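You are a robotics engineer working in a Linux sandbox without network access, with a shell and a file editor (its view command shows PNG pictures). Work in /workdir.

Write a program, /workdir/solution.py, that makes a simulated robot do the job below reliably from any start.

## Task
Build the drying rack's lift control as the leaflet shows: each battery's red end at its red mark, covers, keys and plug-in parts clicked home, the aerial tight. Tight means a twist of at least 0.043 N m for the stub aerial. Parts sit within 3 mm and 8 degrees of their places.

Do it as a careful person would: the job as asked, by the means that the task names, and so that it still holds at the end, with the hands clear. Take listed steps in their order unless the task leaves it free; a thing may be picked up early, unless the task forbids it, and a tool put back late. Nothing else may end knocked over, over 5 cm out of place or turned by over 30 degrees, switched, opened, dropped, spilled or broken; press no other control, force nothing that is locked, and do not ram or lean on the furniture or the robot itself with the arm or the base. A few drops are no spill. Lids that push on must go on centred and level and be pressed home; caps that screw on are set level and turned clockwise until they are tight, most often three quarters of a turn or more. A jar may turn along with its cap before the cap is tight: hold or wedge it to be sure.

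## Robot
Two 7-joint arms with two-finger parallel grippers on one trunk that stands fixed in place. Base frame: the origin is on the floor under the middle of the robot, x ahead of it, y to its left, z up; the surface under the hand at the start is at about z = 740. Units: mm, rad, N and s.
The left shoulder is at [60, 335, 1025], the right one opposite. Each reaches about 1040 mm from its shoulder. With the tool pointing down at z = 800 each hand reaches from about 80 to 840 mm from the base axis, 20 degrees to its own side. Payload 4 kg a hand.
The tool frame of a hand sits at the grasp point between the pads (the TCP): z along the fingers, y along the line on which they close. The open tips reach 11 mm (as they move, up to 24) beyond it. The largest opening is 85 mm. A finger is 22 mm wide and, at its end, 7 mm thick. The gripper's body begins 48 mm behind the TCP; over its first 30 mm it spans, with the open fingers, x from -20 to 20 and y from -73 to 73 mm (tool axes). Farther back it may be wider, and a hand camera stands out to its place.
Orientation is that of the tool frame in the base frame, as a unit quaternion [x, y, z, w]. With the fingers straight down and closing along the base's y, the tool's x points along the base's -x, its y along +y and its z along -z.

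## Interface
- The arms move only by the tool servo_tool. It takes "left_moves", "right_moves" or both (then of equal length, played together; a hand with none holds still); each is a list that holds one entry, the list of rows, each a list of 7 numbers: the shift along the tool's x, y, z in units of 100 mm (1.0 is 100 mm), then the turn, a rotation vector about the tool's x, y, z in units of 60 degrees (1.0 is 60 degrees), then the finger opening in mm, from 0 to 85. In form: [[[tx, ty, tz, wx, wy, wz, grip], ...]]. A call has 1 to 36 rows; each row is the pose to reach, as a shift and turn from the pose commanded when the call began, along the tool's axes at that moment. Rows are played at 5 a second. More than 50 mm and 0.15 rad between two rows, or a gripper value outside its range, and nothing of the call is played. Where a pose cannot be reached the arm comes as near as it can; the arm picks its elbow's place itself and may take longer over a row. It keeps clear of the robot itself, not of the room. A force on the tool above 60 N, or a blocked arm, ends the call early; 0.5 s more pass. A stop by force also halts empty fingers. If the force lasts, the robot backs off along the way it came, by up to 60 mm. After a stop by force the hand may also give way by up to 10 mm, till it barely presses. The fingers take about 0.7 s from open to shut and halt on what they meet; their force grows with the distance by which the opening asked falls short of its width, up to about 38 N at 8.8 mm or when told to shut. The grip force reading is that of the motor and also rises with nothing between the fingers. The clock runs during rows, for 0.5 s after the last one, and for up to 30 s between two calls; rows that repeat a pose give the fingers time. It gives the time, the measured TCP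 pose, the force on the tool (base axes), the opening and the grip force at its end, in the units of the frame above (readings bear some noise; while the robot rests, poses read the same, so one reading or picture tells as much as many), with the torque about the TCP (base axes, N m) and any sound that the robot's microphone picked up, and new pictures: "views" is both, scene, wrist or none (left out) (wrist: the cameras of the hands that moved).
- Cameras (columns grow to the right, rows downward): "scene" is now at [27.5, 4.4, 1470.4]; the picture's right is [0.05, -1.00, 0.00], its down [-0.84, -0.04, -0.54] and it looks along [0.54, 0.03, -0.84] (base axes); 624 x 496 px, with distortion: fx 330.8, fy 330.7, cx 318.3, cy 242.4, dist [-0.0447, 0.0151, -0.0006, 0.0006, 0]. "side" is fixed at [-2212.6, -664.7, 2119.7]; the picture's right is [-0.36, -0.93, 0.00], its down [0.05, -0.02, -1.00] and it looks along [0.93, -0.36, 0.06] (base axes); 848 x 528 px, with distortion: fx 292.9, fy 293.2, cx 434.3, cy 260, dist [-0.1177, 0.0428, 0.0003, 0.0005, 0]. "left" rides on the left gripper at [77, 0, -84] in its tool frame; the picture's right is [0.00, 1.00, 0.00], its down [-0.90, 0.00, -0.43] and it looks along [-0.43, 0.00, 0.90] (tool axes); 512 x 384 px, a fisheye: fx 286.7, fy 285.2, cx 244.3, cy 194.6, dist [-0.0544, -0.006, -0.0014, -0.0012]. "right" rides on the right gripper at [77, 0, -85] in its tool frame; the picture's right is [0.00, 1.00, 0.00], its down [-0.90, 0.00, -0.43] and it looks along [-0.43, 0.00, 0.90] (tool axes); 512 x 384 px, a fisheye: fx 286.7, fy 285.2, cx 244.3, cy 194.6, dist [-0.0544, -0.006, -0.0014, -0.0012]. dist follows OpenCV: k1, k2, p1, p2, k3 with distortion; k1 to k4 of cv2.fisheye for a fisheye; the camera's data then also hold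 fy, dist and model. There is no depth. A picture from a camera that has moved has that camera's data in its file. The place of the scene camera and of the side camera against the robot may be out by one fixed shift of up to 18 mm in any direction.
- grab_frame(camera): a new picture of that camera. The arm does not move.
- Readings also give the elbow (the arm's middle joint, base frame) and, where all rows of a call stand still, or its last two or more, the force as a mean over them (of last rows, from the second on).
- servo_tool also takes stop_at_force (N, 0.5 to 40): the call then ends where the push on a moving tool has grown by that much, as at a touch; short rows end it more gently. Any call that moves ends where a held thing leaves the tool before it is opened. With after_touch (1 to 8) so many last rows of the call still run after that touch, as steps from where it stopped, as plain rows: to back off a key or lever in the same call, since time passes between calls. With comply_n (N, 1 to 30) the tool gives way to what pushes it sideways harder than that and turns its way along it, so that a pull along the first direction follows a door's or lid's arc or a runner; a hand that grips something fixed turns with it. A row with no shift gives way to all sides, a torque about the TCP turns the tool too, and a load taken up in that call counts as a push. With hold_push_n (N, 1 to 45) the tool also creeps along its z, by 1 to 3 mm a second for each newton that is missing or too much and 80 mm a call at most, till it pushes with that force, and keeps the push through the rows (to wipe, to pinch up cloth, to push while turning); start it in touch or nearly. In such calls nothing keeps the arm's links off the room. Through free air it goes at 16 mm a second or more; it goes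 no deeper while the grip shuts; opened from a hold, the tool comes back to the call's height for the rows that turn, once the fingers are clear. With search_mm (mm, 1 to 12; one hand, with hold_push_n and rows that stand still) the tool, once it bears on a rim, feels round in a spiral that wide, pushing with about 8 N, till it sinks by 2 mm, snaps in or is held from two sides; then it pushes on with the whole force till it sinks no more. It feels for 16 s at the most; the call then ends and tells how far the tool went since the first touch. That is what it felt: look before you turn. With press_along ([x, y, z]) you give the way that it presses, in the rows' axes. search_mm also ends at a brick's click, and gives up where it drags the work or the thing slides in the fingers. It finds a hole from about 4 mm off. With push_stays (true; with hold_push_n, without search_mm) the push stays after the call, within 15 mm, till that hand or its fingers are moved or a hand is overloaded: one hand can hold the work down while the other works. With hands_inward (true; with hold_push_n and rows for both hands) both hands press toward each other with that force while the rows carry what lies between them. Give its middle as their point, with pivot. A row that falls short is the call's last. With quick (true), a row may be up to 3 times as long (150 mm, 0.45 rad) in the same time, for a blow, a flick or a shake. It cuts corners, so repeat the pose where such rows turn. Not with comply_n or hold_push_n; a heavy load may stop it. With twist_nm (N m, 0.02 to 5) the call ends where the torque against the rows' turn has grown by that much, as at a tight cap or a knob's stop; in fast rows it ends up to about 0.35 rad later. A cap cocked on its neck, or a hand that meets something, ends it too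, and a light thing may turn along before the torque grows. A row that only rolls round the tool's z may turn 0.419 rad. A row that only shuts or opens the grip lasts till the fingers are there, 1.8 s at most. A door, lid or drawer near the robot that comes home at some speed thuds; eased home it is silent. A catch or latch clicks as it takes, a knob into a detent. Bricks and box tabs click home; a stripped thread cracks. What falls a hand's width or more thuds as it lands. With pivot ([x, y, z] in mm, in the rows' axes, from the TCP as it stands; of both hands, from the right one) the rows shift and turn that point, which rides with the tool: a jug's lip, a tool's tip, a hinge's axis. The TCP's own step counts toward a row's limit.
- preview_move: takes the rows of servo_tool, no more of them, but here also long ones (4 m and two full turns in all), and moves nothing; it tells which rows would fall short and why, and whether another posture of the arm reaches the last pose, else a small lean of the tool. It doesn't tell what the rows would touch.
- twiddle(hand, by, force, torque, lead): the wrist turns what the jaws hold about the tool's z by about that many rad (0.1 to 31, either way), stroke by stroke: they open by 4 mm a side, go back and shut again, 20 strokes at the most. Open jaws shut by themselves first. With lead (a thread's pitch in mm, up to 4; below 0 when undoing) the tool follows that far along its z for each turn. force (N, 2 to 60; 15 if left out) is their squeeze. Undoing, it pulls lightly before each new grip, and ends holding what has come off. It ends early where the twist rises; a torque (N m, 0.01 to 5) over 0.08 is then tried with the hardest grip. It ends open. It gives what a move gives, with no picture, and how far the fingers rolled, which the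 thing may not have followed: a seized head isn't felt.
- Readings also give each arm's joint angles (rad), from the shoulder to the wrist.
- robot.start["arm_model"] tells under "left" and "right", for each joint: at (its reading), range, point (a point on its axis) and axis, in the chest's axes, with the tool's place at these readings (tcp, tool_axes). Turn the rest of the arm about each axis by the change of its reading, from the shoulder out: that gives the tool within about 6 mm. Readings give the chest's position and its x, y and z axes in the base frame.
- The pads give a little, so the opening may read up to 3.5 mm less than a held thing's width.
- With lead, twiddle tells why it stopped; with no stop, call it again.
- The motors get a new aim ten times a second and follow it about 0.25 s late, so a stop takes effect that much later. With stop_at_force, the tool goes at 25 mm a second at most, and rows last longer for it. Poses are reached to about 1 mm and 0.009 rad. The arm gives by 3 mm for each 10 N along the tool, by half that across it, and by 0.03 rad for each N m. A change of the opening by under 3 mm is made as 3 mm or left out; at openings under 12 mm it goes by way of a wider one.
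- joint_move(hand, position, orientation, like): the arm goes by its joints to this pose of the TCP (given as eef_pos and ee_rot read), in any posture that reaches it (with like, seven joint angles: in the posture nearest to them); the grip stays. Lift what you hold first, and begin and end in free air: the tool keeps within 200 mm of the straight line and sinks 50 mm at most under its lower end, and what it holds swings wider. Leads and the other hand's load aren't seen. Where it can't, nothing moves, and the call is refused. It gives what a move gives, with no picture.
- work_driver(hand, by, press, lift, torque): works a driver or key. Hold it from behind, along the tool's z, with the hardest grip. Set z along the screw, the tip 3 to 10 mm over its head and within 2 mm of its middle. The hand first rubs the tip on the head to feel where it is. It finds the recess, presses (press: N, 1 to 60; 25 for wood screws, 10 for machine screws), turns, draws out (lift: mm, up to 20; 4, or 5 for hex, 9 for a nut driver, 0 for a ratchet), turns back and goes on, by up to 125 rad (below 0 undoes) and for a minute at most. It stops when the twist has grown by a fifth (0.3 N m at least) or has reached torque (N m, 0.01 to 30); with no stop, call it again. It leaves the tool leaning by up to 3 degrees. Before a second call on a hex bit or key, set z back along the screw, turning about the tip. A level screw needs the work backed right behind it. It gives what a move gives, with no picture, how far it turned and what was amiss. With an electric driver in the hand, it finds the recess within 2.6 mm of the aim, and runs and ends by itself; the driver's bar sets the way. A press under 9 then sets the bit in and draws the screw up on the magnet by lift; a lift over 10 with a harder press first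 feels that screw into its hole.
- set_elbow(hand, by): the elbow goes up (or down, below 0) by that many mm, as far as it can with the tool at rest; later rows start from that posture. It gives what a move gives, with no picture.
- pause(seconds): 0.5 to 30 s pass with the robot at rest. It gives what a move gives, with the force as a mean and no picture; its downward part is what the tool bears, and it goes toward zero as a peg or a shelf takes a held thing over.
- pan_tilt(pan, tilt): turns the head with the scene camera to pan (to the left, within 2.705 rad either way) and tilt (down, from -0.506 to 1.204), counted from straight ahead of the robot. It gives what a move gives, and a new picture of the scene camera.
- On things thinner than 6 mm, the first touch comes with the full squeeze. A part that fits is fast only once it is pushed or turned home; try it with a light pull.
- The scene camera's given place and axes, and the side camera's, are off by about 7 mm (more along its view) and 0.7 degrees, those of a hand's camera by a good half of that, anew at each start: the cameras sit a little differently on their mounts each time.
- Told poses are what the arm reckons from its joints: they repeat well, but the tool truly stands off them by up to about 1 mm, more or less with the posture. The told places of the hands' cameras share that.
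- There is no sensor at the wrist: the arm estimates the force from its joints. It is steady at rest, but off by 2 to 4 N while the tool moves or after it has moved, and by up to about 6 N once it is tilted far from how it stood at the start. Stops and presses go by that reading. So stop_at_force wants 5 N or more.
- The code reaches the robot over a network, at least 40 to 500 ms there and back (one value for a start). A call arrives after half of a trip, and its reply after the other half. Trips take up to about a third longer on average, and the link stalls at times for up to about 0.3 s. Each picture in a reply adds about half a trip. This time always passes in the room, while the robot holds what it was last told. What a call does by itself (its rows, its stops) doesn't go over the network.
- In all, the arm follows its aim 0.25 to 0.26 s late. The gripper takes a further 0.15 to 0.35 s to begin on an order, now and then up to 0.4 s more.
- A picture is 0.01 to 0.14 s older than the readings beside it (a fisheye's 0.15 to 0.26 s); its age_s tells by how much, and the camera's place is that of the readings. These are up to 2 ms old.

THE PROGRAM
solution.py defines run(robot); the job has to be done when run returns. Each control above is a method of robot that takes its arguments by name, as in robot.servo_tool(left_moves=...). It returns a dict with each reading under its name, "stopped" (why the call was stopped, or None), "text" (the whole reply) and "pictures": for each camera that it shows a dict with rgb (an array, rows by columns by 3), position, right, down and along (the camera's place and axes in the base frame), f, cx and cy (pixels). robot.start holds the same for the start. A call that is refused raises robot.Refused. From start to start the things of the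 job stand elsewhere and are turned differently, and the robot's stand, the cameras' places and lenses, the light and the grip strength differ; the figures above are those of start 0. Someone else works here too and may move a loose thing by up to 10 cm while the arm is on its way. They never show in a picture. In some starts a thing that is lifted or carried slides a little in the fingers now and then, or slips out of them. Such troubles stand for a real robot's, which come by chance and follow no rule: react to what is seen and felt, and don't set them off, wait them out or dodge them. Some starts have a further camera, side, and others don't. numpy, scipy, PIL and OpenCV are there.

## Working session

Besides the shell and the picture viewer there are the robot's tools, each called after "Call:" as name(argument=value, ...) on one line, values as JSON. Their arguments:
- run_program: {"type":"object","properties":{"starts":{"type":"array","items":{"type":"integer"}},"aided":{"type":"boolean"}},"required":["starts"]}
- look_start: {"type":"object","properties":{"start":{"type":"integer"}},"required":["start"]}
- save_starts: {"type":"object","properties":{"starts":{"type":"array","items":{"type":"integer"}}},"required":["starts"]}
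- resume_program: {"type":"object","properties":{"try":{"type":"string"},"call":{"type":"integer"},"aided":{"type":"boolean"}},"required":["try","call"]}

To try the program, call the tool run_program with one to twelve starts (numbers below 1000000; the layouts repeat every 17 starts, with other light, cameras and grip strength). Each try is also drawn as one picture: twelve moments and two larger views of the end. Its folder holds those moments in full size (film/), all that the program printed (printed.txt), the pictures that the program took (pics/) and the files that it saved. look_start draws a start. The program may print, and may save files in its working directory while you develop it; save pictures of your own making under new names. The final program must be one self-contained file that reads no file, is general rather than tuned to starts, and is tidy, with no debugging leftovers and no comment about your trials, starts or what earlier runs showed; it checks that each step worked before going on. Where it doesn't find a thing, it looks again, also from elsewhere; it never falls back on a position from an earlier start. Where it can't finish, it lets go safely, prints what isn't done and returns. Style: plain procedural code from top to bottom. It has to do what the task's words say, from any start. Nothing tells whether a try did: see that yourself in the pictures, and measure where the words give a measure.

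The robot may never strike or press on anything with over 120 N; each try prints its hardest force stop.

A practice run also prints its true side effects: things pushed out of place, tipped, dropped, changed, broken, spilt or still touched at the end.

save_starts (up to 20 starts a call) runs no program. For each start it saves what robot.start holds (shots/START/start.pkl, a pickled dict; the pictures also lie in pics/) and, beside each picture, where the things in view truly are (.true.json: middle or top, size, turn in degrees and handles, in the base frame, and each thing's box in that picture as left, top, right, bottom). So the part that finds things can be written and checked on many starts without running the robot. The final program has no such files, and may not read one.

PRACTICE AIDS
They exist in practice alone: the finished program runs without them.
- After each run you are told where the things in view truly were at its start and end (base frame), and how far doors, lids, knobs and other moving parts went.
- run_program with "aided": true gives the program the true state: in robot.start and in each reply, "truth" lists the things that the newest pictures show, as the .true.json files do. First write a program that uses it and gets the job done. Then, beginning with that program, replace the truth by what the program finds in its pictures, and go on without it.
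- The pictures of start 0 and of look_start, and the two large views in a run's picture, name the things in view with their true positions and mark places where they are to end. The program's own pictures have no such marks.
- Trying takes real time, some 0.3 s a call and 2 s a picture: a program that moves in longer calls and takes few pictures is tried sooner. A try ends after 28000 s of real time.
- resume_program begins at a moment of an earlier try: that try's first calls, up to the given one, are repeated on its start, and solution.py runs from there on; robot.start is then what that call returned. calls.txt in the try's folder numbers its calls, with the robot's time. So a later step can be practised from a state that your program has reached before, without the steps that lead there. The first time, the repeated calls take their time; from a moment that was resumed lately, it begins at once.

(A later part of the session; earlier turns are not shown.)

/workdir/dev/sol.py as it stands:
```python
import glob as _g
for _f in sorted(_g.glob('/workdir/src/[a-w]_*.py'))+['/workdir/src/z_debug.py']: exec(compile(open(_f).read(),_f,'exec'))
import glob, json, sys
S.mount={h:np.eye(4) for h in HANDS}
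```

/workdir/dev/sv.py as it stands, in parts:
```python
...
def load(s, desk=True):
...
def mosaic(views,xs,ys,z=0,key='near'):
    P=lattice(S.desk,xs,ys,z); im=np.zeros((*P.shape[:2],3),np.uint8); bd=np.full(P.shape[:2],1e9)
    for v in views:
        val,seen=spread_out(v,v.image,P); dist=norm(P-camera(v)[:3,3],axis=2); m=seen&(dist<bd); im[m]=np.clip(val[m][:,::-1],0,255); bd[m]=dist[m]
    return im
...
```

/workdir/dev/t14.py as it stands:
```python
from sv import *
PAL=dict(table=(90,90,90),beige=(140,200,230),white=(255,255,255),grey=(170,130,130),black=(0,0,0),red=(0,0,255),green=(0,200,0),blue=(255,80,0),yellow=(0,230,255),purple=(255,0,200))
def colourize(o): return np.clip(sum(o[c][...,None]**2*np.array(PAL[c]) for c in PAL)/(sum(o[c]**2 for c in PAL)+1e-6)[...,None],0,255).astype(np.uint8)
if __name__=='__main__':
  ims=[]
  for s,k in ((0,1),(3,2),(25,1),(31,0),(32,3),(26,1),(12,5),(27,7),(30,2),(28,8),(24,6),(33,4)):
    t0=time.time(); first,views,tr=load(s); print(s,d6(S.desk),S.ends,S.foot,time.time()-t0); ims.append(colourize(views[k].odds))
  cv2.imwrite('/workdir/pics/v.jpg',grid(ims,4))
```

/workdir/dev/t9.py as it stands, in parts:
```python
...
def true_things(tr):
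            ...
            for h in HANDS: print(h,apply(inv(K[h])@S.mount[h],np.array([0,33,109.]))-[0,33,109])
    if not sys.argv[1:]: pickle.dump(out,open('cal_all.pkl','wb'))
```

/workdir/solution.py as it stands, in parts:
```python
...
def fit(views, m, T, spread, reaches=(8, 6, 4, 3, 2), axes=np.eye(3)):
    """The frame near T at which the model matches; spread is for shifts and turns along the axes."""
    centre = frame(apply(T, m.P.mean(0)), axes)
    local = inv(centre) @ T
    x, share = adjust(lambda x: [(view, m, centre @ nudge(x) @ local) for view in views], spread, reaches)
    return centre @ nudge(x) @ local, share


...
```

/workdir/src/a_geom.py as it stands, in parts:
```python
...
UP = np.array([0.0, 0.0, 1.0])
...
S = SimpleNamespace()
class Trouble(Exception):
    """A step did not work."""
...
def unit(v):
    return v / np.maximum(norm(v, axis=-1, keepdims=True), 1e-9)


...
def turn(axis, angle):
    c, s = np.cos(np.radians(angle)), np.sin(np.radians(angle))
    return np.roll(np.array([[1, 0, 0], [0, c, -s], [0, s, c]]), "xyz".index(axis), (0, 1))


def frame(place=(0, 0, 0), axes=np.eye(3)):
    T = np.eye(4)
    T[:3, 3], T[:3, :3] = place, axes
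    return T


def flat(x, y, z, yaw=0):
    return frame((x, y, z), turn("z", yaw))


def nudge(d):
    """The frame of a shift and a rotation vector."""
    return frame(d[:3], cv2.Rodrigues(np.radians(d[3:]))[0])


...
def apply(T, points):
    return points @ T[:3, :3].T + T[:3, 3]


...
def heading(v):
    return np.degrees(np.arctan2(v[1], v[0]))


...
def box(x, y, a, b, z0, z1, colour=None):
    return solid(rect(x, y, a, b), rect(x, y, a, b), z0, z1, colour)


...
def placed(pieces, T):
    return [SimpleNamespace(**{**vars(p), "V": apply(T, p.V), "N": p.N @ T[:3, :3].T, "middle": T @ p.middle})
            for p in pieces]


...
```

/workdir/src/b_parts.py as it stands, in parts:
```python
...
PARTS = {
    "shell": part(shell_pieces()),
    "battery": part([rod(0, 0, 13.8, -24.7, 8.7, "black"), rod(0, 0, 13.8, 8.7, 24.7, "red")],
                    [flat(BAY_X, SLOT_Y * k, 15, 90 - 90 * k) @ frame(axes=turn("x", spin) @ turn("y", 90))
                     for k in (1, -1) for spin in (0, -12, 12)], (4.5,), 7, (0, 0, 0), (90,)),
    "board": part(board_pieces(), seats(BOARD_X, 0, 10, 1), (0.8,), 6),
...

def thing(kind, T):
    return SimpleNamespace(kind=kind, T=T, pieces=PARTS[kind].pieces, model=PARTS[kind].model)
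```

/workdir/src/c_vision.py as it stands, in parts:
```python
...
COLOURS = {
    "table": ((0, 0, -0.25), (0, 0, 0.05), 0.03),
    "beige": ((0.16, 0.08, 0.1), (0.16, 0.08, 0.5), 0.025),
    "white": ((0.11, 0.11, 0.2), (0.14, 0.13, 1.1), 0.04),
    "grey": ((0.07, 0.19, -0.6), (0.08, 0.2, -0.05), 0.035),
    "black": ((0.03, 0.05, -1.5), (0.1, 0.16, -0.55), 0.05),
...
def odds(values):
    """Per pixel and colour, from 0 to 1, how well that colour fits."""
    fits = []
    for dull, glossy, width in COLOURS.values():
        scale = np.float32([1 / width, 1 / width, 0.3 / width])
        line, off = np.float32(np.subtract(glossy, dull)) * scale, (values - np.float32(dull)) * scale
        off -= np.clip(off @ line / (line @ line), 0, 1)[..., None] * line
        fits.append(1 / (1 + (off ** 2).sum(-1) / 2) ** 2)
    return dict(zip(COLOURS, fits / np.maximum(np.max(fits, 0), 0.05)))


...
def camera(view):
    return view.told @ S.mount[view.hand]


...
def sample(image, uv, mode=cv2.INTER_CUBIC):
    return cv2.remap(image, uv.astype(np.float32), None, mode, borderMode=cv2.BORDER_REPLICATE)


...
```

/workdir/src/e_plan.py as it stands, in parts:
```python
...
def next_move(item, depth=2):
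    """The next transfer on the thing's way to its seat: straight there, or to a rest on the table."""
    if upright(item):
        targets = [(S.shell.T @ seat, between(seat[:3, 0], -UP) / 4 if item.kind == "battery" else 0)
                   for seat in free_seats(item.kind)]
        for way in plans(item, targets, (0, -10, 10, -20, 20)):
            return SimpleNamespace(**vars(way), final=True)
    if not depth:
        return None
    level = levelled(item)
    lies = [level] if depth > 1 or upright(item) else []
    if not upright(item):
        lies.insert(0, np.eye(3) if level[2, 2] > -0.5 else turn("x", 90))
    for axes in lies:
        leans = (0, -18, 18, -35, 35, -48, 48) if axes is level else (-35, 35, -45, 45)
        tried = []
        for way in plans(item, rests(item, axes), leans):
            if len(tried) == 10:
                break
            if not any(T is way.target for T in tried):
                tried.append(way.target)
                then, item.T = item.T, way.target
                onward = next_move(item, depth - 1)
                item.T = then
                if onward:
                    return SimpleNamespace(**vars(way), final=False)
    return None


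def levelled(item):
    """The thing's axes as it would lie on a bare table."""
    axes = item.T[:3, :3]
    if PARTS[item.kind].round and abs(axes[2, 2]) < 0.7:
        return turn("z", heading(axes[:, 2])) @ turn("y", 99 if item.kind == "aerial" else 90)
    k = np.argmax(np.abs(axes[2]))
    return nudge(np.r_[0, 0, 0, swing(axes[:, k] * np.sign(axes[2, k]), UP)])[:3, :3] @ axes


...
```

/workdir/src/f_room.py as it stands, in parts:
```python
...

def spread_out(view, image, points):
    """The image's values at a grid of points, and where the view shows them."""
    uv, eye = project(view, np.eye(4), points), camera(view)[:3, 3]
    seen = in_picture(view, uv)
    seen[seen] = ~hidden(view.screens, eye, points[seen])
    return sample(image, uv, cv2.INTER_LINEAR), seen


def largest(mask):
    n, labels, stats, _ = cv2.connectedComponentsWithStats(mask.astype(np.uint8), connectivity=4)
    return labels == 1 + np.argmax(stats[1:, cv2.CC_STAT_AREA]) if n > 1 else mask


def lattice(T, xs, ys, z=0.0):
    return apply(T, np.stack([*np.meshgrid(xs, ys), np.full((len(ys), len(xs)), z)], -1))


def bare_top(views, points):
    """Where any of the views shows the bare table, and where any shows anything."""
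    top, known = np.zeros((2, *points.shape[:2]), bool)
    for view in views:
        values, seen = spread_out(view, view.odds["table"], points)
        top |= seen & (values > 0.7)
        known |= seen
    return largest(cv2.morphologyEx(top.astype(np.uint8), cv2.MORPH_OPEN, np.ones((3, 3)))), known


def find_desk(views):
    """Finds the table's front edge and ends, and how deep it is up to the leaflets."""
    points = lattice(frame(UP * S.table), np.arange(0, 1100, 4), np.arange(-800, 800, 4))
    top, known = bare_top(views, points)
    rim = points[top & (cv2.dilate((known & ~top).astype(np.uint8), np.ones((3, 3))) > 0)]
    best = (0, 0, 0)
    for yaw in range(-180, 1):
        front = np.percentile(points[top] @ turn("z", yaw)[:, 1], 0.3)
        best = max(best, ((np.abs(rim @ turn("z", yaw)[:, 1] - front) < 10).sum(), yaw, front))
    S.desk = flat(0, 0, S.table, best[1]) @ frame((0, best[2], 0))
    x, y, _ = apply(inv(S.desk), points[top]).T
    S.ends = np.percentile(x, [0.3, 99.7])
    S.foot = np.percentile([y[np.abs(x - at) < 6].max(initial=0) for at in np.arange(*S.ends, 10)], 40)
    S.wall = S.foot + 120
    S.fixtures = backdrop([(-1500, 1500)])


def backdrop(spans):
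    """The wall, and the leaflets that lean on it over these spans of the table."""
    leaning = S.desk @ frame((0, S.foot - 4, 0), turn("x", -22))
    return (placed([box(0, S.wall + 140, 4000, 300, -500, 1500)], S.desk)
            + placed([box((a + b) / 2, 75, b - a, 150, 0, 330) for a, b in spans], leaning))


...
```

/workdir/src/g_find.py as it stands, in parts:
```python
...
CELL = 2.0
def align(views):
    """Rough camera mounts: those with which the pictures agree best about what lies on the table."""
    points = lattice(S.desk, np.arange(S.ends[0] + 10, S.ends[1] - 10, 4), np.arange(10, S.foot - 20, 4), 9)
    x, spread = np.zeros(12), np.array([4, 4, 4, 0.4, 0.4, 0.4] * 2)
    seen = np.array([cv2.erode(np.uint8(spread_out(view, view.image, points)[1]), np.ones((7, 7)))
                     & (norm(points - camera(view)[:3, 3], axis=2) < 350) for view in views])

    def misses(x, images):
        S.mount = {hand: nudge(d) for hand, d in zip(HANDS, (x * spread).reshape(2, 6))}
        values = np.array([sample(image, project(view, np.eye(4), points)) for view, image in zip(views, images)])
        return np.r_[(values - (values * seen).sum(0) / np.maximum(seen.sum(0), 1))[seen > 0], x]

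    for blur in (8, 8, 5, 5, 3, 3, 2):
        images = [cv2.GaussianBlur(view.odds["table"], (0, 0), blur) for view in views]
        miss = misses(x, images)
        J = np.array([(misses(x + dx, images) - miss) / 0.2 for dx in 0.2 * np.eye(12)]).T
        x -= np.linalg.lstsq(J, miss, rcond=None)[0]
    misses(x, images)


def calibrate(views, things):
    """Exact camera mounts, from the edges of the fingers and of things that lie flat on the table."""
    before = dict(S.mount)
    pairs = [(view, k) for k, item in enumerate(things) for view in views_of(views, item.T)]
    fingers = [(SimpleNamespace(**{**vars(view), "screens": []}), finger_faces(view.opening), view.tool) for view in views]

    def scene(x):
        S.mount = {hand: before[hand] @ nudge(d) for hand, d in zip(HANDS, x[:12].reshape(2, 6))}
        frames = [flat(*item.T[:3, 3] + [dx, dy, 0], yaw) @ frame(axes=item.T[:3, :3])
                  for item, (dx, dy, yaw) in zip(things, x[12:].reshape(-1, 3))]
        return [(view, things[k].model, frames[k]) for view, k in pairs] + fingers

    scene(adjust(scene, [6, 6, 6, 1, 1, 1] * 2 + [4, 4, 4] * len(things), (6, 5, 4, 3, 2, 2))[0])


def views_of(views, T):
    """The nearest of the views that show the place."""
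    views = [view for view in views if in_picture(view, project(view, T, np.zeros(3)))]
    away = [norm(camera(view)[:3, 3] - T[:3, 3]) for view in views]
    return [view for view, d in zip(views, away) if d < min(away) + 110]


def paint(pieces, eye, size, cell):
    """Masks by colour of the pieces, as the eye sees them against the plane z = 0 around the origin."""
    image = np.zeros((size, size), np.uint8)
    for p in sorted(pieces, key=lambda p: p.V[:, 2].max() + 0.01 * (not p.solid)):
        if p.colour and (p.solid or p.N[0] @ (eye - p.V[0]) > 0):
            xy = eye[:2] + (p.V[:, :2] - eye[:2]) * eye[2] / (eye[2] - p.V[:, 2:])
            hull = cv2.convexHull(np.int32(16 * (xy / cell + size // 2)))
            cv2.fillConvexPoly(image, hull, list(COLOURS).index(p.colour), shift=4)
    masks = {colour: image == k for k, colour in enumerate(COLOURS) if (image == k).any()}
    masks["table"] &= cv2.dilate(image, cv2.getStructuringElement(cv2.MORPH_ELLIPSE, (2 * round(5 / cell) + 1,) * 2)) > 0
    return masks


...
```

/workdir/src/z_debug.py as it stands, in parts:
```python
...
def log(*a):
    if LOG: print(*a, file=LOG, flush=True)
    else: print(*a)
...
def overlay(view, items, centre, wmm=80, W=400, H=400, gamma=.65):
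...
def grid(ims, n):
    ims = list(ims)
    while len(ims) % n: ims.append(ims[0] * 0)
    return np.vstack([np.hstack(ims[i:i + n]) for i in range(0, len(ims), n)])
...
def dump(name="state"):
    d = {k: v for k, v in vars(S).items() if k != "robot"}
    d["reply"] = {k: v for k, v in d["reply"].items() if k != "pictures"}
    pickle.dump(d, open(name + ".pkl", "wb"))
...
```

View /workdir/pics/v.jpg

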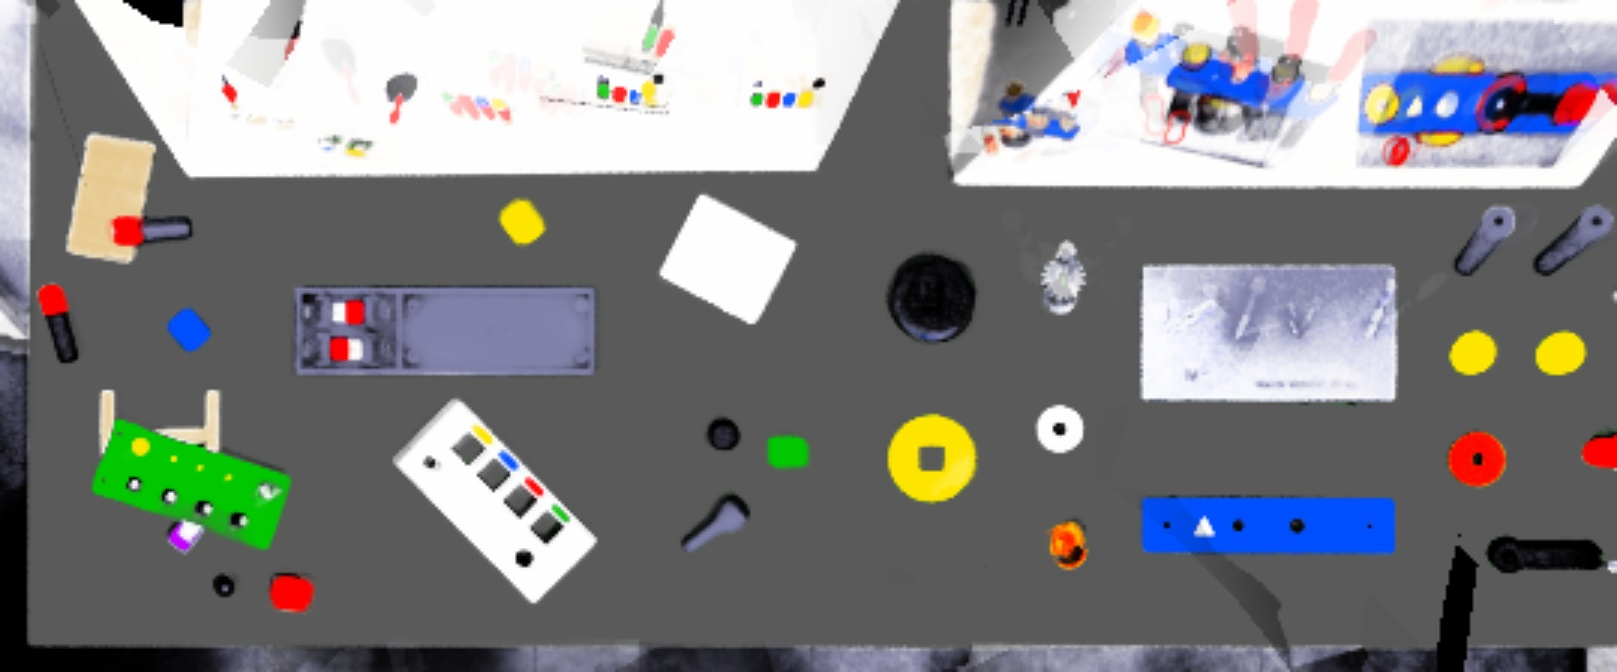

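```bash
cd /workdir; python3 - <<'E'
g=open('src/g_find.py').read()
g=g[:g.index('def paint(')]
g+='''def grown(mask, cells):
    return cv2.dilate(np.uint8(mask), cv2.getStructuringElement(cv2.MORPH_ELLIPSE, (2 * round(cells) + 1,) * 2)) > 0


def paint(pieces, eye, radius, cell):
    """Masks by colour of the pieces, as the eye sees them against the plane z = 0, and of a ring around them."""
    half = int((radius + 8) / cell)
    image = np.zeros((2 * half + 1,) * 2, np.uint8)
    for p in sorted(pieces, key=lambda p: p.V[:, 2].max() + 0.01 * (not p.solid)):
        if p.colour and (p.solid or p.N[0] @ (eye - p.V[0]) > 0):
            xy = eye[:2] + (p.V[:, :2] - eye[:2]) * eye[2] / (eye[2] - p.V[:, 2:])
            hull = cv2.convexHull(np.int32(16 * (xy / cell + half)))
            cv2.fillConvexPoly(image, hull, list(COLOURS).index(p.colour), shift=4)
    masks = {colour: image == k for k, colour in enumerate(COLOURS) if k and (image == k).any()}
    return {**masks, "ring": grown(image, 6 / cell) & ~grown(image, 2 / cell)}


def with_ring(maps, item):
    """Adds how well each place would do for the ring: best is the table, worst the thing's own colour."""
    return {**maps, "ring": 0.3 * maps["table"] + 0.7 * (1 - maps[item.pieces[0].colour])}


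def blend(means, masks):
    """One score from 0 to 1, out of how well each mask was met."""
    weights = {colour: masks[colour].sum() ** 0.5 for colour in means if colour != "ring"}
    body = sum(w * np.log(np.maximum(means[colour], 0) + 0.03) for colour, w in weights.items())
    return np.exp(body / sum(weights.values())) * means["ring"] ** 2


def plan_view(views, points):
    """The colours' odds at the points, most of all from the views that look straight down on them."""
    total, weights = 0, 1e-6
    for view in views:
        values, seen = spread_out(view, view.odds.values(), points)
        weight = seen * np.maximum(unit(camera(view)[:3, 3] - points)[..., 2], 0) ** 10
        total, weights = total + values * weight, weights + weight
    return dict(zip(COLOURS, np.float32(total / weights)))


def likeness(views, item, T):
    """How well the views show the thing's colours at this frame, from 0 to 1."""
    base = frame(apply(T, PARTS[item.kind].centre))
    pieces = placed(item.pieces, inv(base) @ T)
    radius = 1.2 * max(norm(p.V, axis=1).max() for p in pieces)
    sums, counts = {}, {}
    for view in views:
        masks = paint(pieces, camera(view)[:3, 3] - base[:3, 3], radius, 1.0)
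        steps = np.arange(len(masks["ring"])) - len(masks["ring"]) // 2
        values, seen = spread_out(view, view.odds.values(), lattice(base, steps, steps))
        maps = with_ring(dict(zip(COLOURS, values)), item)
        for colour, mask in masks.items():
            if (mask & seen).any():
                sums[colour] = sums.get(colour, 0) + maps[colour][mask & seen].sum()
                counts[colour] = counts.get(colour, 0) + (mask & seen).sum()
    if "ring" not in sums or len(sums) < 2:
        return 0.0
    return blend({colour: sums[colour] / counts[colour] for colour in sums}, counts)


def resting(kind, axes):
    """The frame of a part that lies on z = 0 with these axes, over the origin."""
    p = PARTS[kind]
    return frame(-axes @ p.centre * [1, 1, 0] - UP * min((piece.V @ axes[2]).min() for piece in p.pieces), axes)


def matches(item, maps, points):
    """For each way that the thing can lie, the places where its look from above fits the maps best."""
    found, maps = [], with_ring(maps, item)
    for axes in PARTS[item.kind].lies:
        T = resting(item.kind, axes)
        radius = max(norm(p.V[:, :2], axis=1).max() for p in placed(item.pieces, T))
        best, turned = np.zeros((2, *points.shape[:2]))
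        for yaw in range(0, 360, 15 if radius < 50 else 5):
            masks = paint(placed(item.pieces, flat(0, 0, 0, yaw) @ T), UP * 1e5, radius, CELL)
            score = blend({c: cv2.filter2D(maps[c], -1, np.float32(m / m.sum())) for c, m in masks.items()}, masks)
            best, turned = np.maximum(best, score), np.where(score > best, yaw, turned)
        for _ in range(3):
            k = np.unravel_index(best.argmax(), best.shape)
            found.append((best[k], flat(*points[k][:2], S.table, turned[k] + heading(S.desk[:, 0])) @ T))
            best[norm(points - points[k], axis=2) < radius + 4] = 0
    return [T for score, T in found if score > max(0.15, 0.6 * max(score for score, _ in found))]


def lying_flat(item, T):
    """The frame that the thing would have if it lay on the bare table."""
    return frame((*apply(T, PARTS[item.kind].centre)[:2], S.table)) @ resting(item.kind, levelled(item.kind, T))


def settle(views, item, T):
    """Fits the thing, flat on the table unless it clearly lies on something.  Returns a score and its frame."""
    views = views_of(views, T)
    if not views:
        return 0.0, T
    T, share = fit(views, item.model, T, [4, 4, 0.05, 0.02, 0.02, 6])
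    perched, better = fit(views, item.model, T, [4, 4, 5, 6, 6, 6], (10, 8, 6, 4, 3, 3, 2, 2))
    if better > 1.15 * share and apply(perched, PARTS[item.kind].centre)[2] > apply(T, PARTS[item.kind].centre)[2] + 1:
        T, share = perched, better
    return likeness(views, item, T) * share ** 0.5, T
'''
open('src/g_find.py','w').write(g)
g=g.replace("spread_out(view, view.image, points)[1]","spread_out(view, [], points)[1]")
open('src/g_find.py','w').write(g)
f=open('src/f_room.py').read()
f=f.replace('''def spread_out(view, image, points):
    """The image's values at a grid of points, and where the view shows them."""''','''def spread_out(view, images, points):
    """The images' values at a grid of points, and where the view shows them."""''')
f=f.replace("return sample(image, uv, cv2.INTER_LINEAR), seen","return np.array([sample(image, uv, cv2.INTER_LINEAR) for image in images]), seen")
f=f.replace('''spread_out(view, view.odds["table"], points)
        top |= seen & (values > 0.7)''','''spread_out(view, [view.odds["table"]], points)
        top |= seen & (values[0] > 0.7)''')
open('src/f_room.py','w').write(f)
e=open('src/e_plan.py').read()
e=e.replace('''def levelled(item):
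    """The thing's axes as it would lie on a bare table."""
    axes = item.T[:3, :3]
    if PARTS[item.kind].round and abs(axes[2, 2]) < 0.7:
        return turn("z", heading(axes[:, 2])) @ turn("y", 99 if item.kind == "aerial" else 90)''','''def levelled(kind, T):
    """The axes of a part at T as it would lie on a bare table."""
    axes = T[:3, :3]
    if PARTS[kind].round and abs(axes[2, 2]) < 0.7:
        return turn("z", heading(axes[:, 2])) @ turn("y", 99 if kind == "aerial" else 90)''').replace("level = levelled(item)","level = levelled(item.kind, item.T)")
open('src/e_plan.py','w').write(e)
s=open('dev/sv.py').read()
s=s.replace("val,seen=spread_out(v,v.image,P);","val,seen=spread_out(v,[v.image],P); val=val[0];")
open('dev/sv.py','w').write(s)
E
cd dev; cat > t15.py <<'E'
from t9 import true_things
from t14 import *
from sol import align, calibrate
ORDER=("shell","plate","cover","board","battery","battery","aerial","radio","green","red","blue","yellow","wheel","buzzer")
for s in map(int,sys.argv[1:]):
    first,views,tr=load(s); L=true_things(tr); t0=time.time(); align(views); t1=time.time()
    points=lattice(S.desk,np.arange(S.ends[0]-20,S.ends[1],CELL),np.arange(-10,S.wall,CELL),10)
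    maps=plan_view(views,points); t2=time.time()
    out=[]; found=[]
    for n,kind in enumerate(ORDER):
        item=thing(kind,np.eye(4)); M=matches(item,maps,points)
        if n==3:
            calibrate(views,found)
        M=sorted([settle(views,item,T) for T in M],key=lambda m:-m[0])
        err=[min([norm(apply(T,PARTS[kind].centre)[:2]-apply(t.T,PARTS[kind].centre)[:2]) for t in L if t.kind==kind]+[999]) for _,T in M]
        out.append(kind[:4]+' '+'/'.join('%.2f%s'%(q,'*' if e<3 else '+' if e<9 else '') for (q,T),e in zip(M,err)))
        if M:
            item.T=M[0][1]; found.append(item)
            p=PARTS[kind]; q=apply(inv(item.T),points.reshape(-1,3)*[1,1,0]+UP*apply(item.T,p.centre)[2]).reshape(points.shape); m=((q>p.low-3)&(q<p.high+3)).all(2)
            for c in maps: maps[c][m]=0.8*(c=='table')
    print(s,'%.1f %.1f %.1f'%(t1-t0,t2-t1,time.time()-t2),' '.join(out),flush=True)
E
(python3 t15.py 0 3 5 12 18 19 21 23 24 > /tmp/a.txt &  python3 t15.py 25 26 27 28 30 31 32 33 > /tmp/b.txt; wait); cat /tmp/a.txt /tmp/b.txt
```

```text
0 2.4 1.0 20.6 shel 0.64* plat 0.69* cove 0.72* boar 0.48* batt 0.71*/0.69* batt 0.69* aeri 0.54*/0.29/0.27/0.27*/0.11 radi 0.46* gree 0.78*/0.40* red 0.68*/0.51*/0.23 blue 0.71*/0.53* yell 0.65*/0.48/0.47*/0.36/0.17/0.16 whee 0.77*/0.42/0.19 buzz 0.67*/0.18/0.17
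3 1.4 0.5 17.1 shel 0.70* plat 0.70* cove 0.74*/0.06/0.04 boar 0.16+ batt 0.50*/0.44* batt 0.44* aeri 0.49*/0.45/0.21* radi 0.61* gree 0.76*/0.47* red 0.77*/0.64* blue 0.73*/0.57* yell 0.74*/0.48*/0.35 whee 0.76*/0.37 buzz 0.18/0.13/0.05
5 2.4 2.3 22.1 shel 0.65* plat 0.64* cove 0.82*/0.08/0.07 boar 0.45* batt 0.67*/0.49* batt 0.49* aeri 0.43*/0.24/0.21+/0.13/0.09 radi 0.49* gree 0.72*/0.47*/0.17/0.11 red 0.66*/0.40/0.39*/0.25/0.18 blue 0.65*/0.56* yell 0.69*/0.55* whee 0.72*/0.42/0.35 buzz 0.67*
12 1.5 1.9 19.1 shel 0.67* plat 0.61*/0.04/0.04 cove 0.86* boar 0.41* batt 0.63*/0.50* batt 0.50* aeri 0.40/0.31/0.19 radi 0.57* gree 0.57*/0.39*/0.13/0.11 red 0.69*/0.43* blue 0.72*/0.53+ yell 0.74*/0.51* whee 0.69*/0.24 buzz 0.37*
18 1.9 0.7 20.8 shel 0.69* plat 0.68* cove 0.85* boar 0.47* batt 0.74*/0.73* batt 0.73* aeri 0.49*/0.31/0.25*/0.15 radi 0.63* gree 0.72*/0.45* red 0.73*/0.52* blue 0.77*/0.54* yell 0.65*/0.50/0.48/0.47* whee 0.76*/0.41 buzz 0.71*
19 1.5 1.7 20.7 shel 0.66* plat 0.53* cove 0.85* boar 0.52* batt 0.67*/0.62* batt 0.62* aeri 0.49/0.27/0.26/0.19/0.11 radi 0.46* gree 0.75*/0.48* red 0.82*/0.69*/0.27/0.25/0.23/0.20 blue 0.66*/0.41* yell 0.79*/0.42*/0.41/0.41 whee 0.75*/0.41/0.39 buzz 0.67*/0.18/0.18
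21 1.6 1.1 20.5 shel 0.67* plat 0.63* cove 0.81*/0.10/0.07 boar 0.51* batt 0.45*/0.38+ batt 0.38+ aeri 0.44/0.23/0.13/0.07 radi 0.56* gree 0.78*/0.46* red 0.71*/0.39+ blue 0.73*/0.49* yell 0.53/0.52*/0.31* whee 0.78*/0.40/0.37 buzz 0.65*
23 1.6 0.7 19.3 shel 0.71* plat 0.70* cove 0.82* boar 0.53* batt 0.74*/0.50* batt 0.50* aeri 0.49*/0.24+/0.15/0.14/0.06 radi 0.49* gree 0.77*/0.39+ red 0.74*/0.52* blue 0.76*/0.47* yell 0.49*/0.38/0.36*/0.33 whee 0.80*/0.44/0.43 buzz 0.68*/0.20
24 1.3 0.6 17.2 shel 0.61* plat 0.62* cove 0.78* boar 0.44+ batt 0.60*/0.50* batt 0.50* aeri 0.40/0.37/0.28/0.23+/0.19/0.15 radi 0.44* gree 0.74*/0.52*/0.17/0.13 red 0.71*/0.46*/0.26/0.25 blue 0.71*/0.50* yell 0.82*/0.60*/0.51/0.36 whee 0.75*/0.38 buzz 0.68*/0.23
25 1.3 0.7 18.9 shel 0.72* plat 0.63* cove 0.82* boar 0.59* batt 0.56*/0.53* batt 0.53* aeri 0.53*/0.24*/0.08/0.07 radi 0.06/0.03/0.03 gree 0.86*/0.42* red 0.63*/0.50* blue 0.75*/0.66* yell 0.78*/0.60* whee 0.44/0.40*/0.21 buzz 0.70*
26 1.7 1.3 19.8 shel 0.72* plat 0.66* cove 0.80* boar 0.47* batt 0.49*/0.47* batt 0.47* aeri 0.41*/0.23*/0.09 radi 0.58* gree 0.60*/0.40*/0.22/0.20/0.19/0.19 red 0.68*/0.55* blue 0.73*/0.46* yell 0.80*/0.47* whee 0.72* buzz 0.68*
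27 2.3 2.1 19.9 shel 0.67* plat 0.68* cove 0.88*/0.13 boar 0.54* batt 0.66*/0.59* batt 0.59* aeri 0.39/0.35/0.22/0.22/0.13/0.06 radi 0.55* gree 0.75*/0.46+ red 0.71*/0.49*/0.26/0.24 blue 0.77*/0.50* yell 0.73*/0.59/0.49*/0.48 whee 0.64*/0.48/0.42 buzz 0.56*/0.24
28 1.6 0.9 20.4 shel 0.75* plat 0.53*/0.05/0.04 cove 0.82* boar 0.44+ batt 0.64* batt 0.27+ aeri 0.49*/0.35/0.34/0.29/0.27+/0.13 radi 0.51* gree 0.61*/0.48*/0.21/0.16/0.09 red 0.80*/0.64*/0.27/0.25 blue 0.81*/0.46* yell 0.79*/0.65/0.51/0.50*/0.42 whee 0.69*/0.42/0.41 buzz 0.72*/0.21/0.21
30 1.6 0.8 20.9 shel 0.71* plat 0.68* cove 0.79* boar 0.52* batt 0.63*/0.39* batt 0.39* aeri 0.47/0.37/0.30/0.27/0.23 radi 0.23* gree 0.78*/0.46* red 0.64*/0.49* blue 0.76*/0.60*/0.17/0.15 yell 0.68*/0.48/0.46/0.43*/0.39 whee 0.74*/0.44/0.34 buzz 0.64*
31 1.6 0.8 20.1 shel 0.75* plat 0.63* cove 0.85* boar 0.48* batt 0.74*/0.45* batt 0.45*/0.23 aeri 0.47/0.28/0.28/0.27/0.19/0.10 radi 0.16+ gree 0.77*/0.59* red 0.66*/0.46*/0.26/0.24 blue 0.80*/0.51* yell 0.77*/0.55/0.50*/0.48/0.17/0.11 whee 0.77*/0.42/0.37 buzz 0.71*/0.20/0.19
32 1.8 1.1 19.1 shel 0.70* plat 0.65* cove 0.88* boar 0.50* batt 0.57*/0.31* batt 0.31* aeri 0.46/0.23 radi 0.49* gree 0.73*/0.45* red 0.70*/0.44* blue 0.78*/0.49* yell 0.76*/0.45* whee 0.75*/0.44 buzz 0.70*
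33 1.2 0.7 20.3 shel 0.70* plat 0.65* cove 0.77*/0.09 boar 0.47* batt 0.80* batt 0.55* aeri 0.47*/0.41/0.35/0.32/0.27*/0.15 radi 0.61* gree 0.69*/0.51* red 0.72*/0.48*/0.27/0.25 blue 0.77*/0.55* yell 0.70*/0.58*/0.52/0.43+/0.43 whee 0.71*/0.47/0.37 buzz 0.68*/0.22/0.21
```

```bash
cd /workdir/dev; cat > t16.py <<'E'
from t9 import true_things
from t14 import *
from sol import align, calibrate
C=pickle.load(open('cal_all.pkl','rb'))
ims=[]
for a in sys.argv[1:]:
    s,kind=a.split(':'); s=int(s)
    first,views,tr=load(s); S.mount=C[s]['mount']; L=true_things(tr)
    for t in L:
        if t.kind==kind:
            print(s,t.t); V=sorted(views_of(views,t.T),key=lambda v:norm(camera(v)[:3,3]-t.T[:3,3]))
            for v in V[:2]:
                im=overlay(v,[(t.model,t.T)],np.array(t.t['centre']),max(90,PARTS[kind].size.max()*1.3),300,300); cv2.putText(im,a,(5,20),0,.6,(0,255,255),2); ims.append(im)
cv2.imwrite('/workdir/pics/v.jpg',grid(ims,6))
E
python3 t16.py 12:aerial 19:aerial 21:aerial 24:aerial 18:aerial 3:buzzer 3:board 25:wheel 21:yellow 28:battery 30:radio
```

```text
12 {'name': 'stub aerial', 'centre': [696.0, -131.0, 748.0], 'size': [19.0, 19.0, 48.0], 'yaw': 148.0, 'tilt': 99, 'foot_top_z': [733.0, 762.0]}
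19 {'name': 'stub aerial', 'centre': [677.0, -185.0, 748.0], 'size': [19.0, 19.0, 48.0], 'yaw': 107.0, 'tilt': 99, 'foot_top_z': [733.0, 762.0]}
21 {'name': 'stub aerial', 'centre': [667.0, -180.0, 748.0], 'size': [19.0, 19.0, 48.0], 'yaw': -80.0, 'tilt': 99, 'foot_top_z': [733.0, 762.0]}
24 {'name': 'stub aerial', 'centre': [654.0, -177.0, 748.0], 'size': [19.0, 19.0, 48.0], 'yaw': -110.0, 'tilt': 99, 'foot_top_z': [733.0, 762.0]}
18 {'name': 'stub aerial', 'centre': [650.0, -19.0, 748.0], 'size': [19.0, 19.0, 48.0], 'yaw': 46.0, 'tilt': 99, 'foot_top_z': [735.0, 761.0]}
3 {'name': 'buzzer', 'centre': [364.0, 173.0, 745.0], 'size': [14.0, 14.0, 10.0], 'yaw': 93.0, 'tilt': 0, 'foot_top_z': [740.0, 750.0]}
3 {'name': 'circuit board', 'centre': [376.0, 228.0, 758.0], 'size': [122.0, 49.0, 26.0], 'yaw': 52.0, 'tilt': 14, 'foot_top_z': [740.0, 777.0]}
25 {'name': 'dimmer wheel', 'centre': [629.0, -249.0, 747.0], 'size': [20.0, 20.0, 15.0], 'yaw': 52.0, 'tilt': 0, 'foot_top_z': [740.0, 755.0]}
21 {'name': 'yellow key cap', 'centre': [667.0, -322.0, 748.0], 'size': [16.0, 16.0, 21.0], 'yaw': 60.0, 'tilt': 90, 'foot_top_z': [740.0, 756.0]}
28 {'name': 'battery', 'centre': [390.0, 141.0, 747.0], 'size': [50.0, 14.0, 14.0], 'yaw': -139.0, 'tilt': 0, 'foot_top_z': [740.0, 754.0]}
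28 {'name': 'battery', 'centre': [485.0, 218.0, 747.0], 'size': [50.0, 14.0, 14.0], 'yaw': 39.0, 'tilt': 0, 'foot_top_z': [740.0, 754.0]}
30 {'name': 'radio module', 'centre': [324.0, 119.0, 745.0], 'size': [30.0, 14.0, 10.0], 'yaw': -47.0, 'tilt': 1, 'foot_top_z': [740.0, 750.0]}
```

View /workdir/pics/v.jpg

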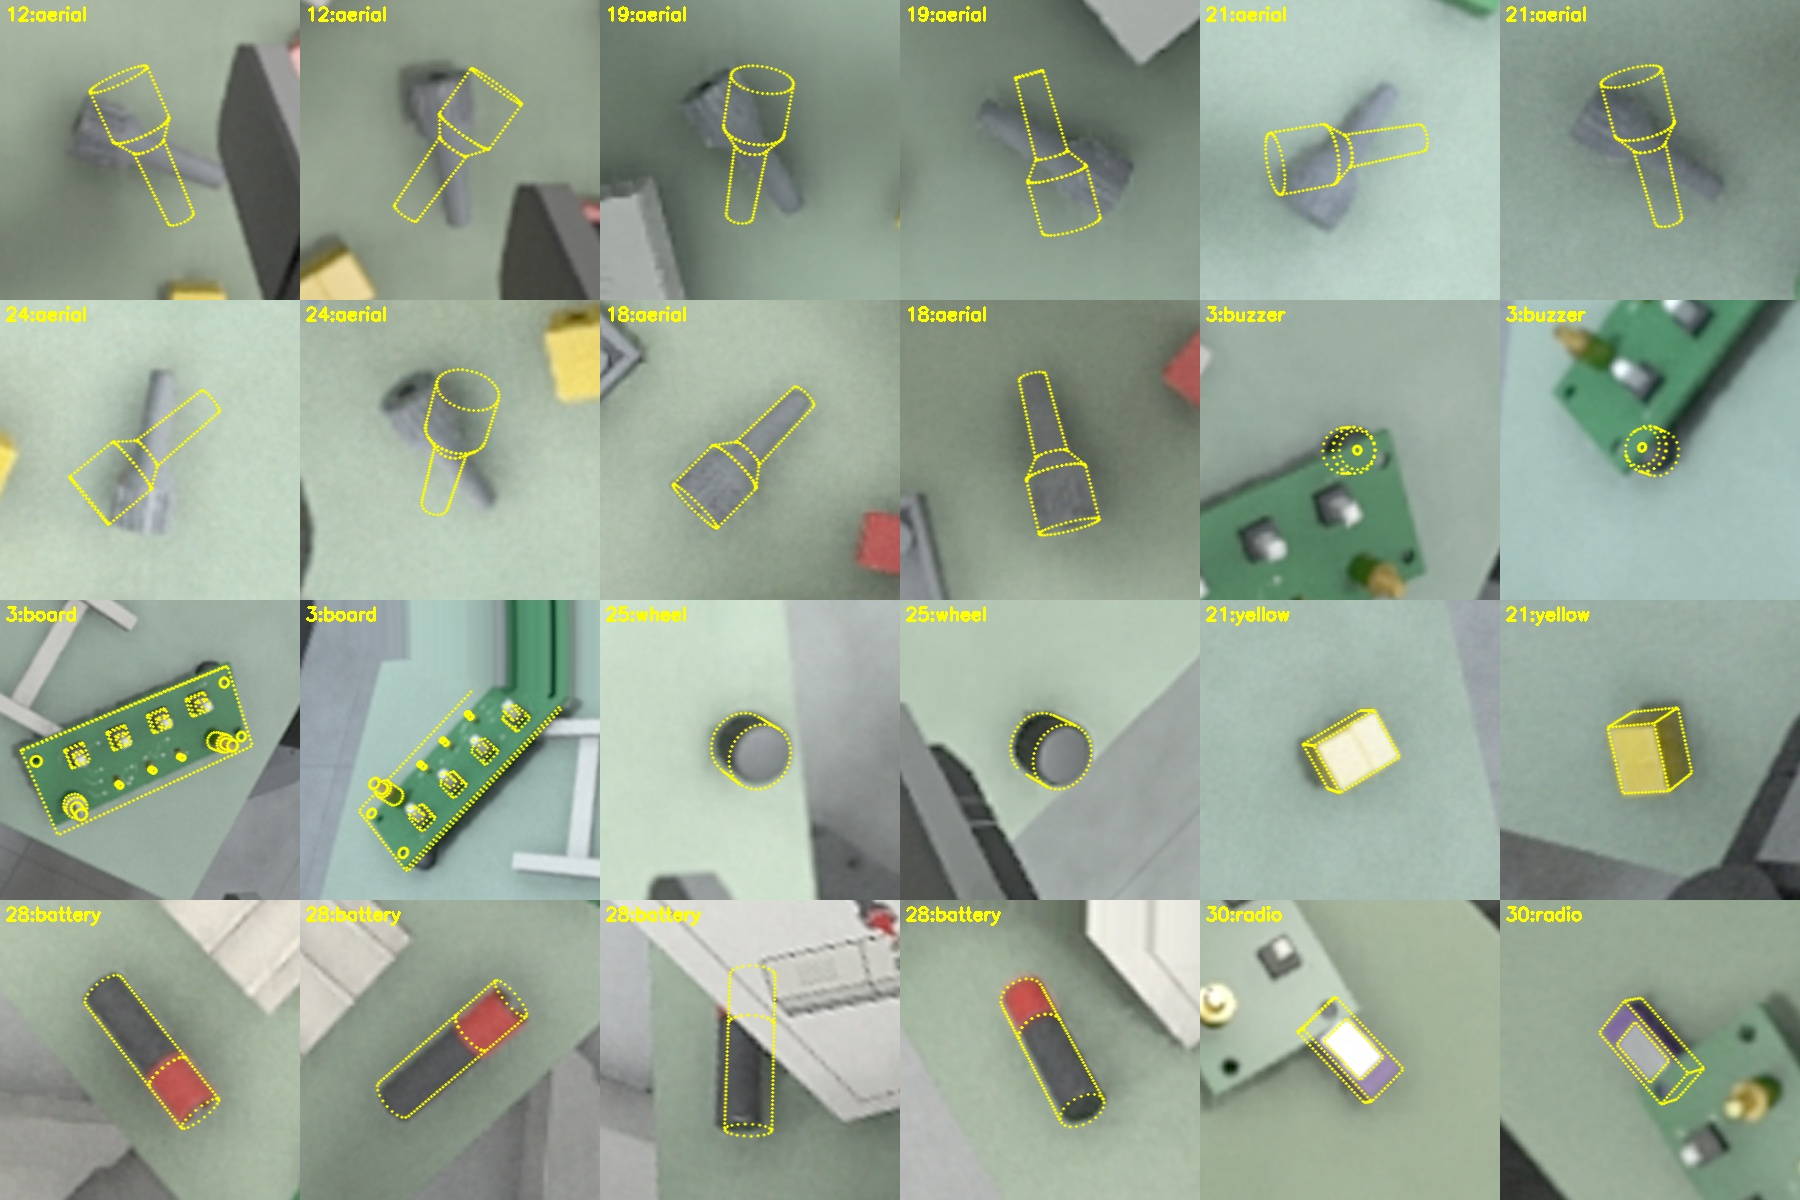

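```bash
cd /workdir; python3 - <<'E'
g=open('src/g_find.py').read()
g=g.replace('''    """Exact camera mounts, from the edges of the fingers and of things that lie flat on the table."""
    before = dict(S.mount)
''','''    """Exact camera mounts and table height, from the edges of the fingers and of things that lie flat."""
    before, table = dict(S.mount), S.table
''').replace('''        frames = [flat(*item.T[:3, 3] + [dx, dy, 0], yaw) @ frame(axes=item.T[:3, :3])
                  for item, (dx, dy, yaw) in zip(things, x[12:].reshape(-1, 3))]
''','''        S.table = S.desk[2, 3] = table + x[12]
        frames = [flat(*item.T[:3, 3] + [dx, dy, x[12]], yaw) @ frame(axes=item.T[:3, :3])
                  for item, (dx, dy, yaw) in zip(things, x[13:].reshape(-1, 3))]
''').replace("[6, 6, 6, 1, 1, 1] * 2 + [4, 4, 4] * len(things)","[6, 6, 6, 1, 1, 1] * 2 + [4] + [4, 4, 4] * len(things)")
g=g[:g.index('def settle(')]
g+='''def settle(views, item, T):
    """Fits the thing, flat on the table unless it clearly lies on something.  Returns a score and its frame."""
    views = views_of(views, T)
    if not views:
        return 0.0, T
    level, share = fit(views, item.model, T, [4, 4, 0.05, 0.02, 0.02, 6])
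    fits = [(1.15 * share * likeness(views, item, level), level)]
    if share < 0.75 and item.kind != "shell":
        axes, centre = level[:3, :3], apply(level, PARTS[item.kind].centre)
        for lean in [(0, 0, 0)] + [s * 11 * axis for s in (-1, 1) for axis in axes.T if abs(axis[2]) < 0.5]:
            T = frame((*centre[:2], S.table + 2)) @ resting(item.kind, nudge(np.r_[0, 0, 0, lean])[:3, :3] @ axes)
            T, share = fit(views, item.model, T, [4, 4, 5, 6, 6, 6], (10, 8, 6, 4, 3, 2, 2))
            if apply(T, PARTS[item.kind].centre)[2] > centre[2] + 1:
                fits.append((share * likeness(views, item, T), T))
    return max(fits, key=lambda found: found[0])


def footprint(item, points, margin):
    corners = np.vstack([p.V for p in placed(item.pieces, item.T)])
    hull = cv2.convexHull(np.int32(np.round(apply(inv(S.desk), corners - points[0, 0] + S.desk[:3, 3])[:, :2] / CELL)))
    return grown(cv2.fillConvexPoly(np.zeros(points.shape[:2], np.uint8), hull, 1), margin / CELL)


def runs(row):
    """Where each stretch of true values begins and ends."""
    return np.flatnonzero(np.diff(np.r_[0, row, 0])).reshape(-1, 2)


def find_leaflets(views):
    """Finds over which spans of the table the leaflets stand; they hide what lies behind them."""
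    xs = np.arange(*S.ends, 4)
    covered = ~bare_top(views, lattice(S.desk, xs, S.foot + np.arange(8, 24, 4)))[0].any(0)
    S.leaflets = backdrop([(xs[a] - 6, xs[b - 1] + 6) for a, b in runs(covered) if b - a > 20])
    for view in views:
        view.screens = view.screens + S.leaflets


def map_fixtures(views, maps, points):
    """Boxes over all else on the table, as high as no view sees the table through them."""
    x, y, _ = apply(inv(S.desk), points).transpose(2, 0, 1)
    inside = (x > S.ends[0] + 8) & (x < S.ends[1] - 8) & (y > 8) & (y < S.foot - 8)
    other = inside & (np.maximum(maps["table"], maps["beige"]) < 0.4)
    layers = [(inside & (maps["beige"] > np.maximum(maps["table"], 0.5)), 7.5)]
    for low, high in ((0, 14), (14, 30), (30, 50), (50, 85)):
        other = other & ~bare_top(views, raised_points(points, max(low, 8)))[0]
        layers.append((other, high))
    boxes = []
    for mask, high in layers:
        mask = cv2.morphologyEx(np.uint8(mask), cv2.MORPH_OPEN, np.ones((3, 3) if high == 14 else (2, 2)))[::2]
        boxes += [box((x[0, a] + x[0, b - 1]) / 2, at, CELL * (b - a), 2 * CELL, 0, high)
                  for row, at in zip(mask, y[::2, 0]) for a, b in runs(row)]
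    return placed(boxes, S.desk)


def raised_points(points, z):
    return points * [1, 1, 0] + UP * (S.table + z)


def locate(views, kinds):
    """Finds the shell and these loose parts, the large ones first, and maps all else that is in the way."""
    find_leaflets(views)
    points = lattice(S.desk, np.arange(S.ends[0] - 20, S.ends[1], CELL), np.arange(-10, S.wall, CELL), 10)
    maps = plan_view(views, points)
    S.things = []
    for item in [S.shell] + [thing(kind) for kind in sorted(kinds, key=lambda kind: -PARTS[kind].size.prod())]:
        found = [settle(views, item, T) for T in matches(item, maps, points)]
        if item is not S.shell:
            found = [(score / (1 + (norm(T[:3, 3] - S.shell.T[:3, 3]) / 600) ** 4), T) for score, T in found]
        item.score, T = max(found, key=lambda found: found[0], default=(0, None))
        item.all = found
        if item.score > 0.12:
            item.T = T
            S.things.append(item)
            taken = footprint(item, points, 4)
            for colour in maps:
                maps[colour][taken] = 0.8 * (colour == "table")
        elif item is S.shell:
            raise Trouble("the shell is not to be seen")
    S.fixtures = S.leaflets + map_fixtures(views, maps, points)
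'''
open('src/g_find.py','w').write(g)
b=open('src/b_parts.py').read()
b=b.replace("def thing(kind, T):","def thing(kind, T=None):")
open('src/b_parts.py','w').write(b)
c=open('src/c_vision.py').read()
c=c.replace('''    return dict(zip(COLOURS, fits / np.maximum(np.max(fits, 0), 0.05)))''','''    fits = dict(zip(COLOURS, fits / np.maximum(np.max(fits, 0), 0.05)))
    return {**fits, "black": np.maximum(fits["black"], 0.6 * fits["grey"]), "grey": np.maximum(fits["grey"], 0.5 * fits["black"])}''')
open('src/c_vision.py','w').write(c)
f=open('src/f_room.py').read()
f=f.replace('''    return largest(cv2.morphologyEx(top.astype(np.uint8), cv2.MORPH_OPEN, np.ones((3, 3)))), known''','''    return top, known''')
f=f.replace('''    top, known = bare_top(views, points)
''','''    top, known = bare_top(views, points)
    top = largest(cv2.morphologyEx(np.uint8(top), cv2.MORPH_OPEN, np.ones((3, 3))))
''')
open('src/f_room.py','w').write(f)
E
cd dev; cat > t15.py <<'E'
from t9 import true_things
from t14 import *
from sol import align, calibrate
KINDS=("plate","cover","board","battery","battery","aerial","radio","green","red","blue","yellow","wheel","buzzer")
def middle(it):
    p=PARTS[it.kind]; return apply(it.T,(p.low+p.high)/2)
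def picture(views):
    xs,ys=S.ends[0]+np.arange(-20,900,1.),np.arange(450,-20,-1.); im=mosaic(views,xs,ys,8)
    def px(V): q=apply(inv(S.desk),V); return np.int32(np.c_[q[:,0]-xs[0],ys[0]-q[:,1]])
    for p in S.fixtures[1:]:
        h=p.V[:,2].max()-S.table; V=p.V[:4]
        cv2.polylines(im,[cv2.convexHull(px(V))],True,(255,255,0) if h<9 else (0,255,0) if h<15 else (0,255,255) if h<31 else (0,128,255) if h<51 else (0,0,255))
    for t in S.things: cv2.polylines(im,[cv2.convexHull(px(placed(t.pieces,t.T)[0].V))],True,(255,0,255))
    return im
if __name__=='__main__':
  for s in map(int,sys.argv[1:]):
    first,views,tr=load(s); L=true_things(tr); t0=time.time(); align(views); S.shell=thing('shell')
    locate(views,('plate','cover')); calibrate(views,S.things); t1=time.time(); locate(views,KINDS)
    out=[]
    for it in S.things:
        e=min([norm(middle(it)-t.t['centre']) for t in L if t.kind==it.kind]+[99]); sc=sorted([q for q,T in it.all if norm(T-it.T)>12])
        out.append('%s %.2f%s%s'%(it.kind[:4],it.score,'/%.2f'%sc[-1] if sc and sc[-1]>.4*it.score else '','(E%.1f)'%e if e>1.6 else ''))
    print(s,'%.0f %.0f'%(t1-t0,time.time()-t1),'z %.1f'%S.table,len(S.things),len(S.fixtures),' '.join(out),flush=True)
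    im=picture(views); cv2.putText(im,str(s),(5,20),0,.7,(0,255,255),2); cv2.imwrite('/workdir/pics/m%d.jpg'%s,im)
    dump('/workdir/dev/st%d'%s)
E
(python3 t15.py 0 3 5 12 18 19 21 23 24 > /tmp/a.txt &  python3 t15.py 25 26 27 28 30 31 32 33 > /tmp/b.txt; wait); cat /tmp/a.txt /tmp/b.txt; cd ../pics; python3 -c "
import cv2,numpy as np
I=[cv2.imread('m%d.jpg'%s) for s in (3,12,19,25,28,31)]
cv2.imwrite('v.jpg',np.vstack([np.hstack(I[i:i+2]) for i in (0,2,4)]))"
```

```text
Still running in the background as job /tmp/bash_jobs.1000/175a1ef71eb7 (pid 4948).
```

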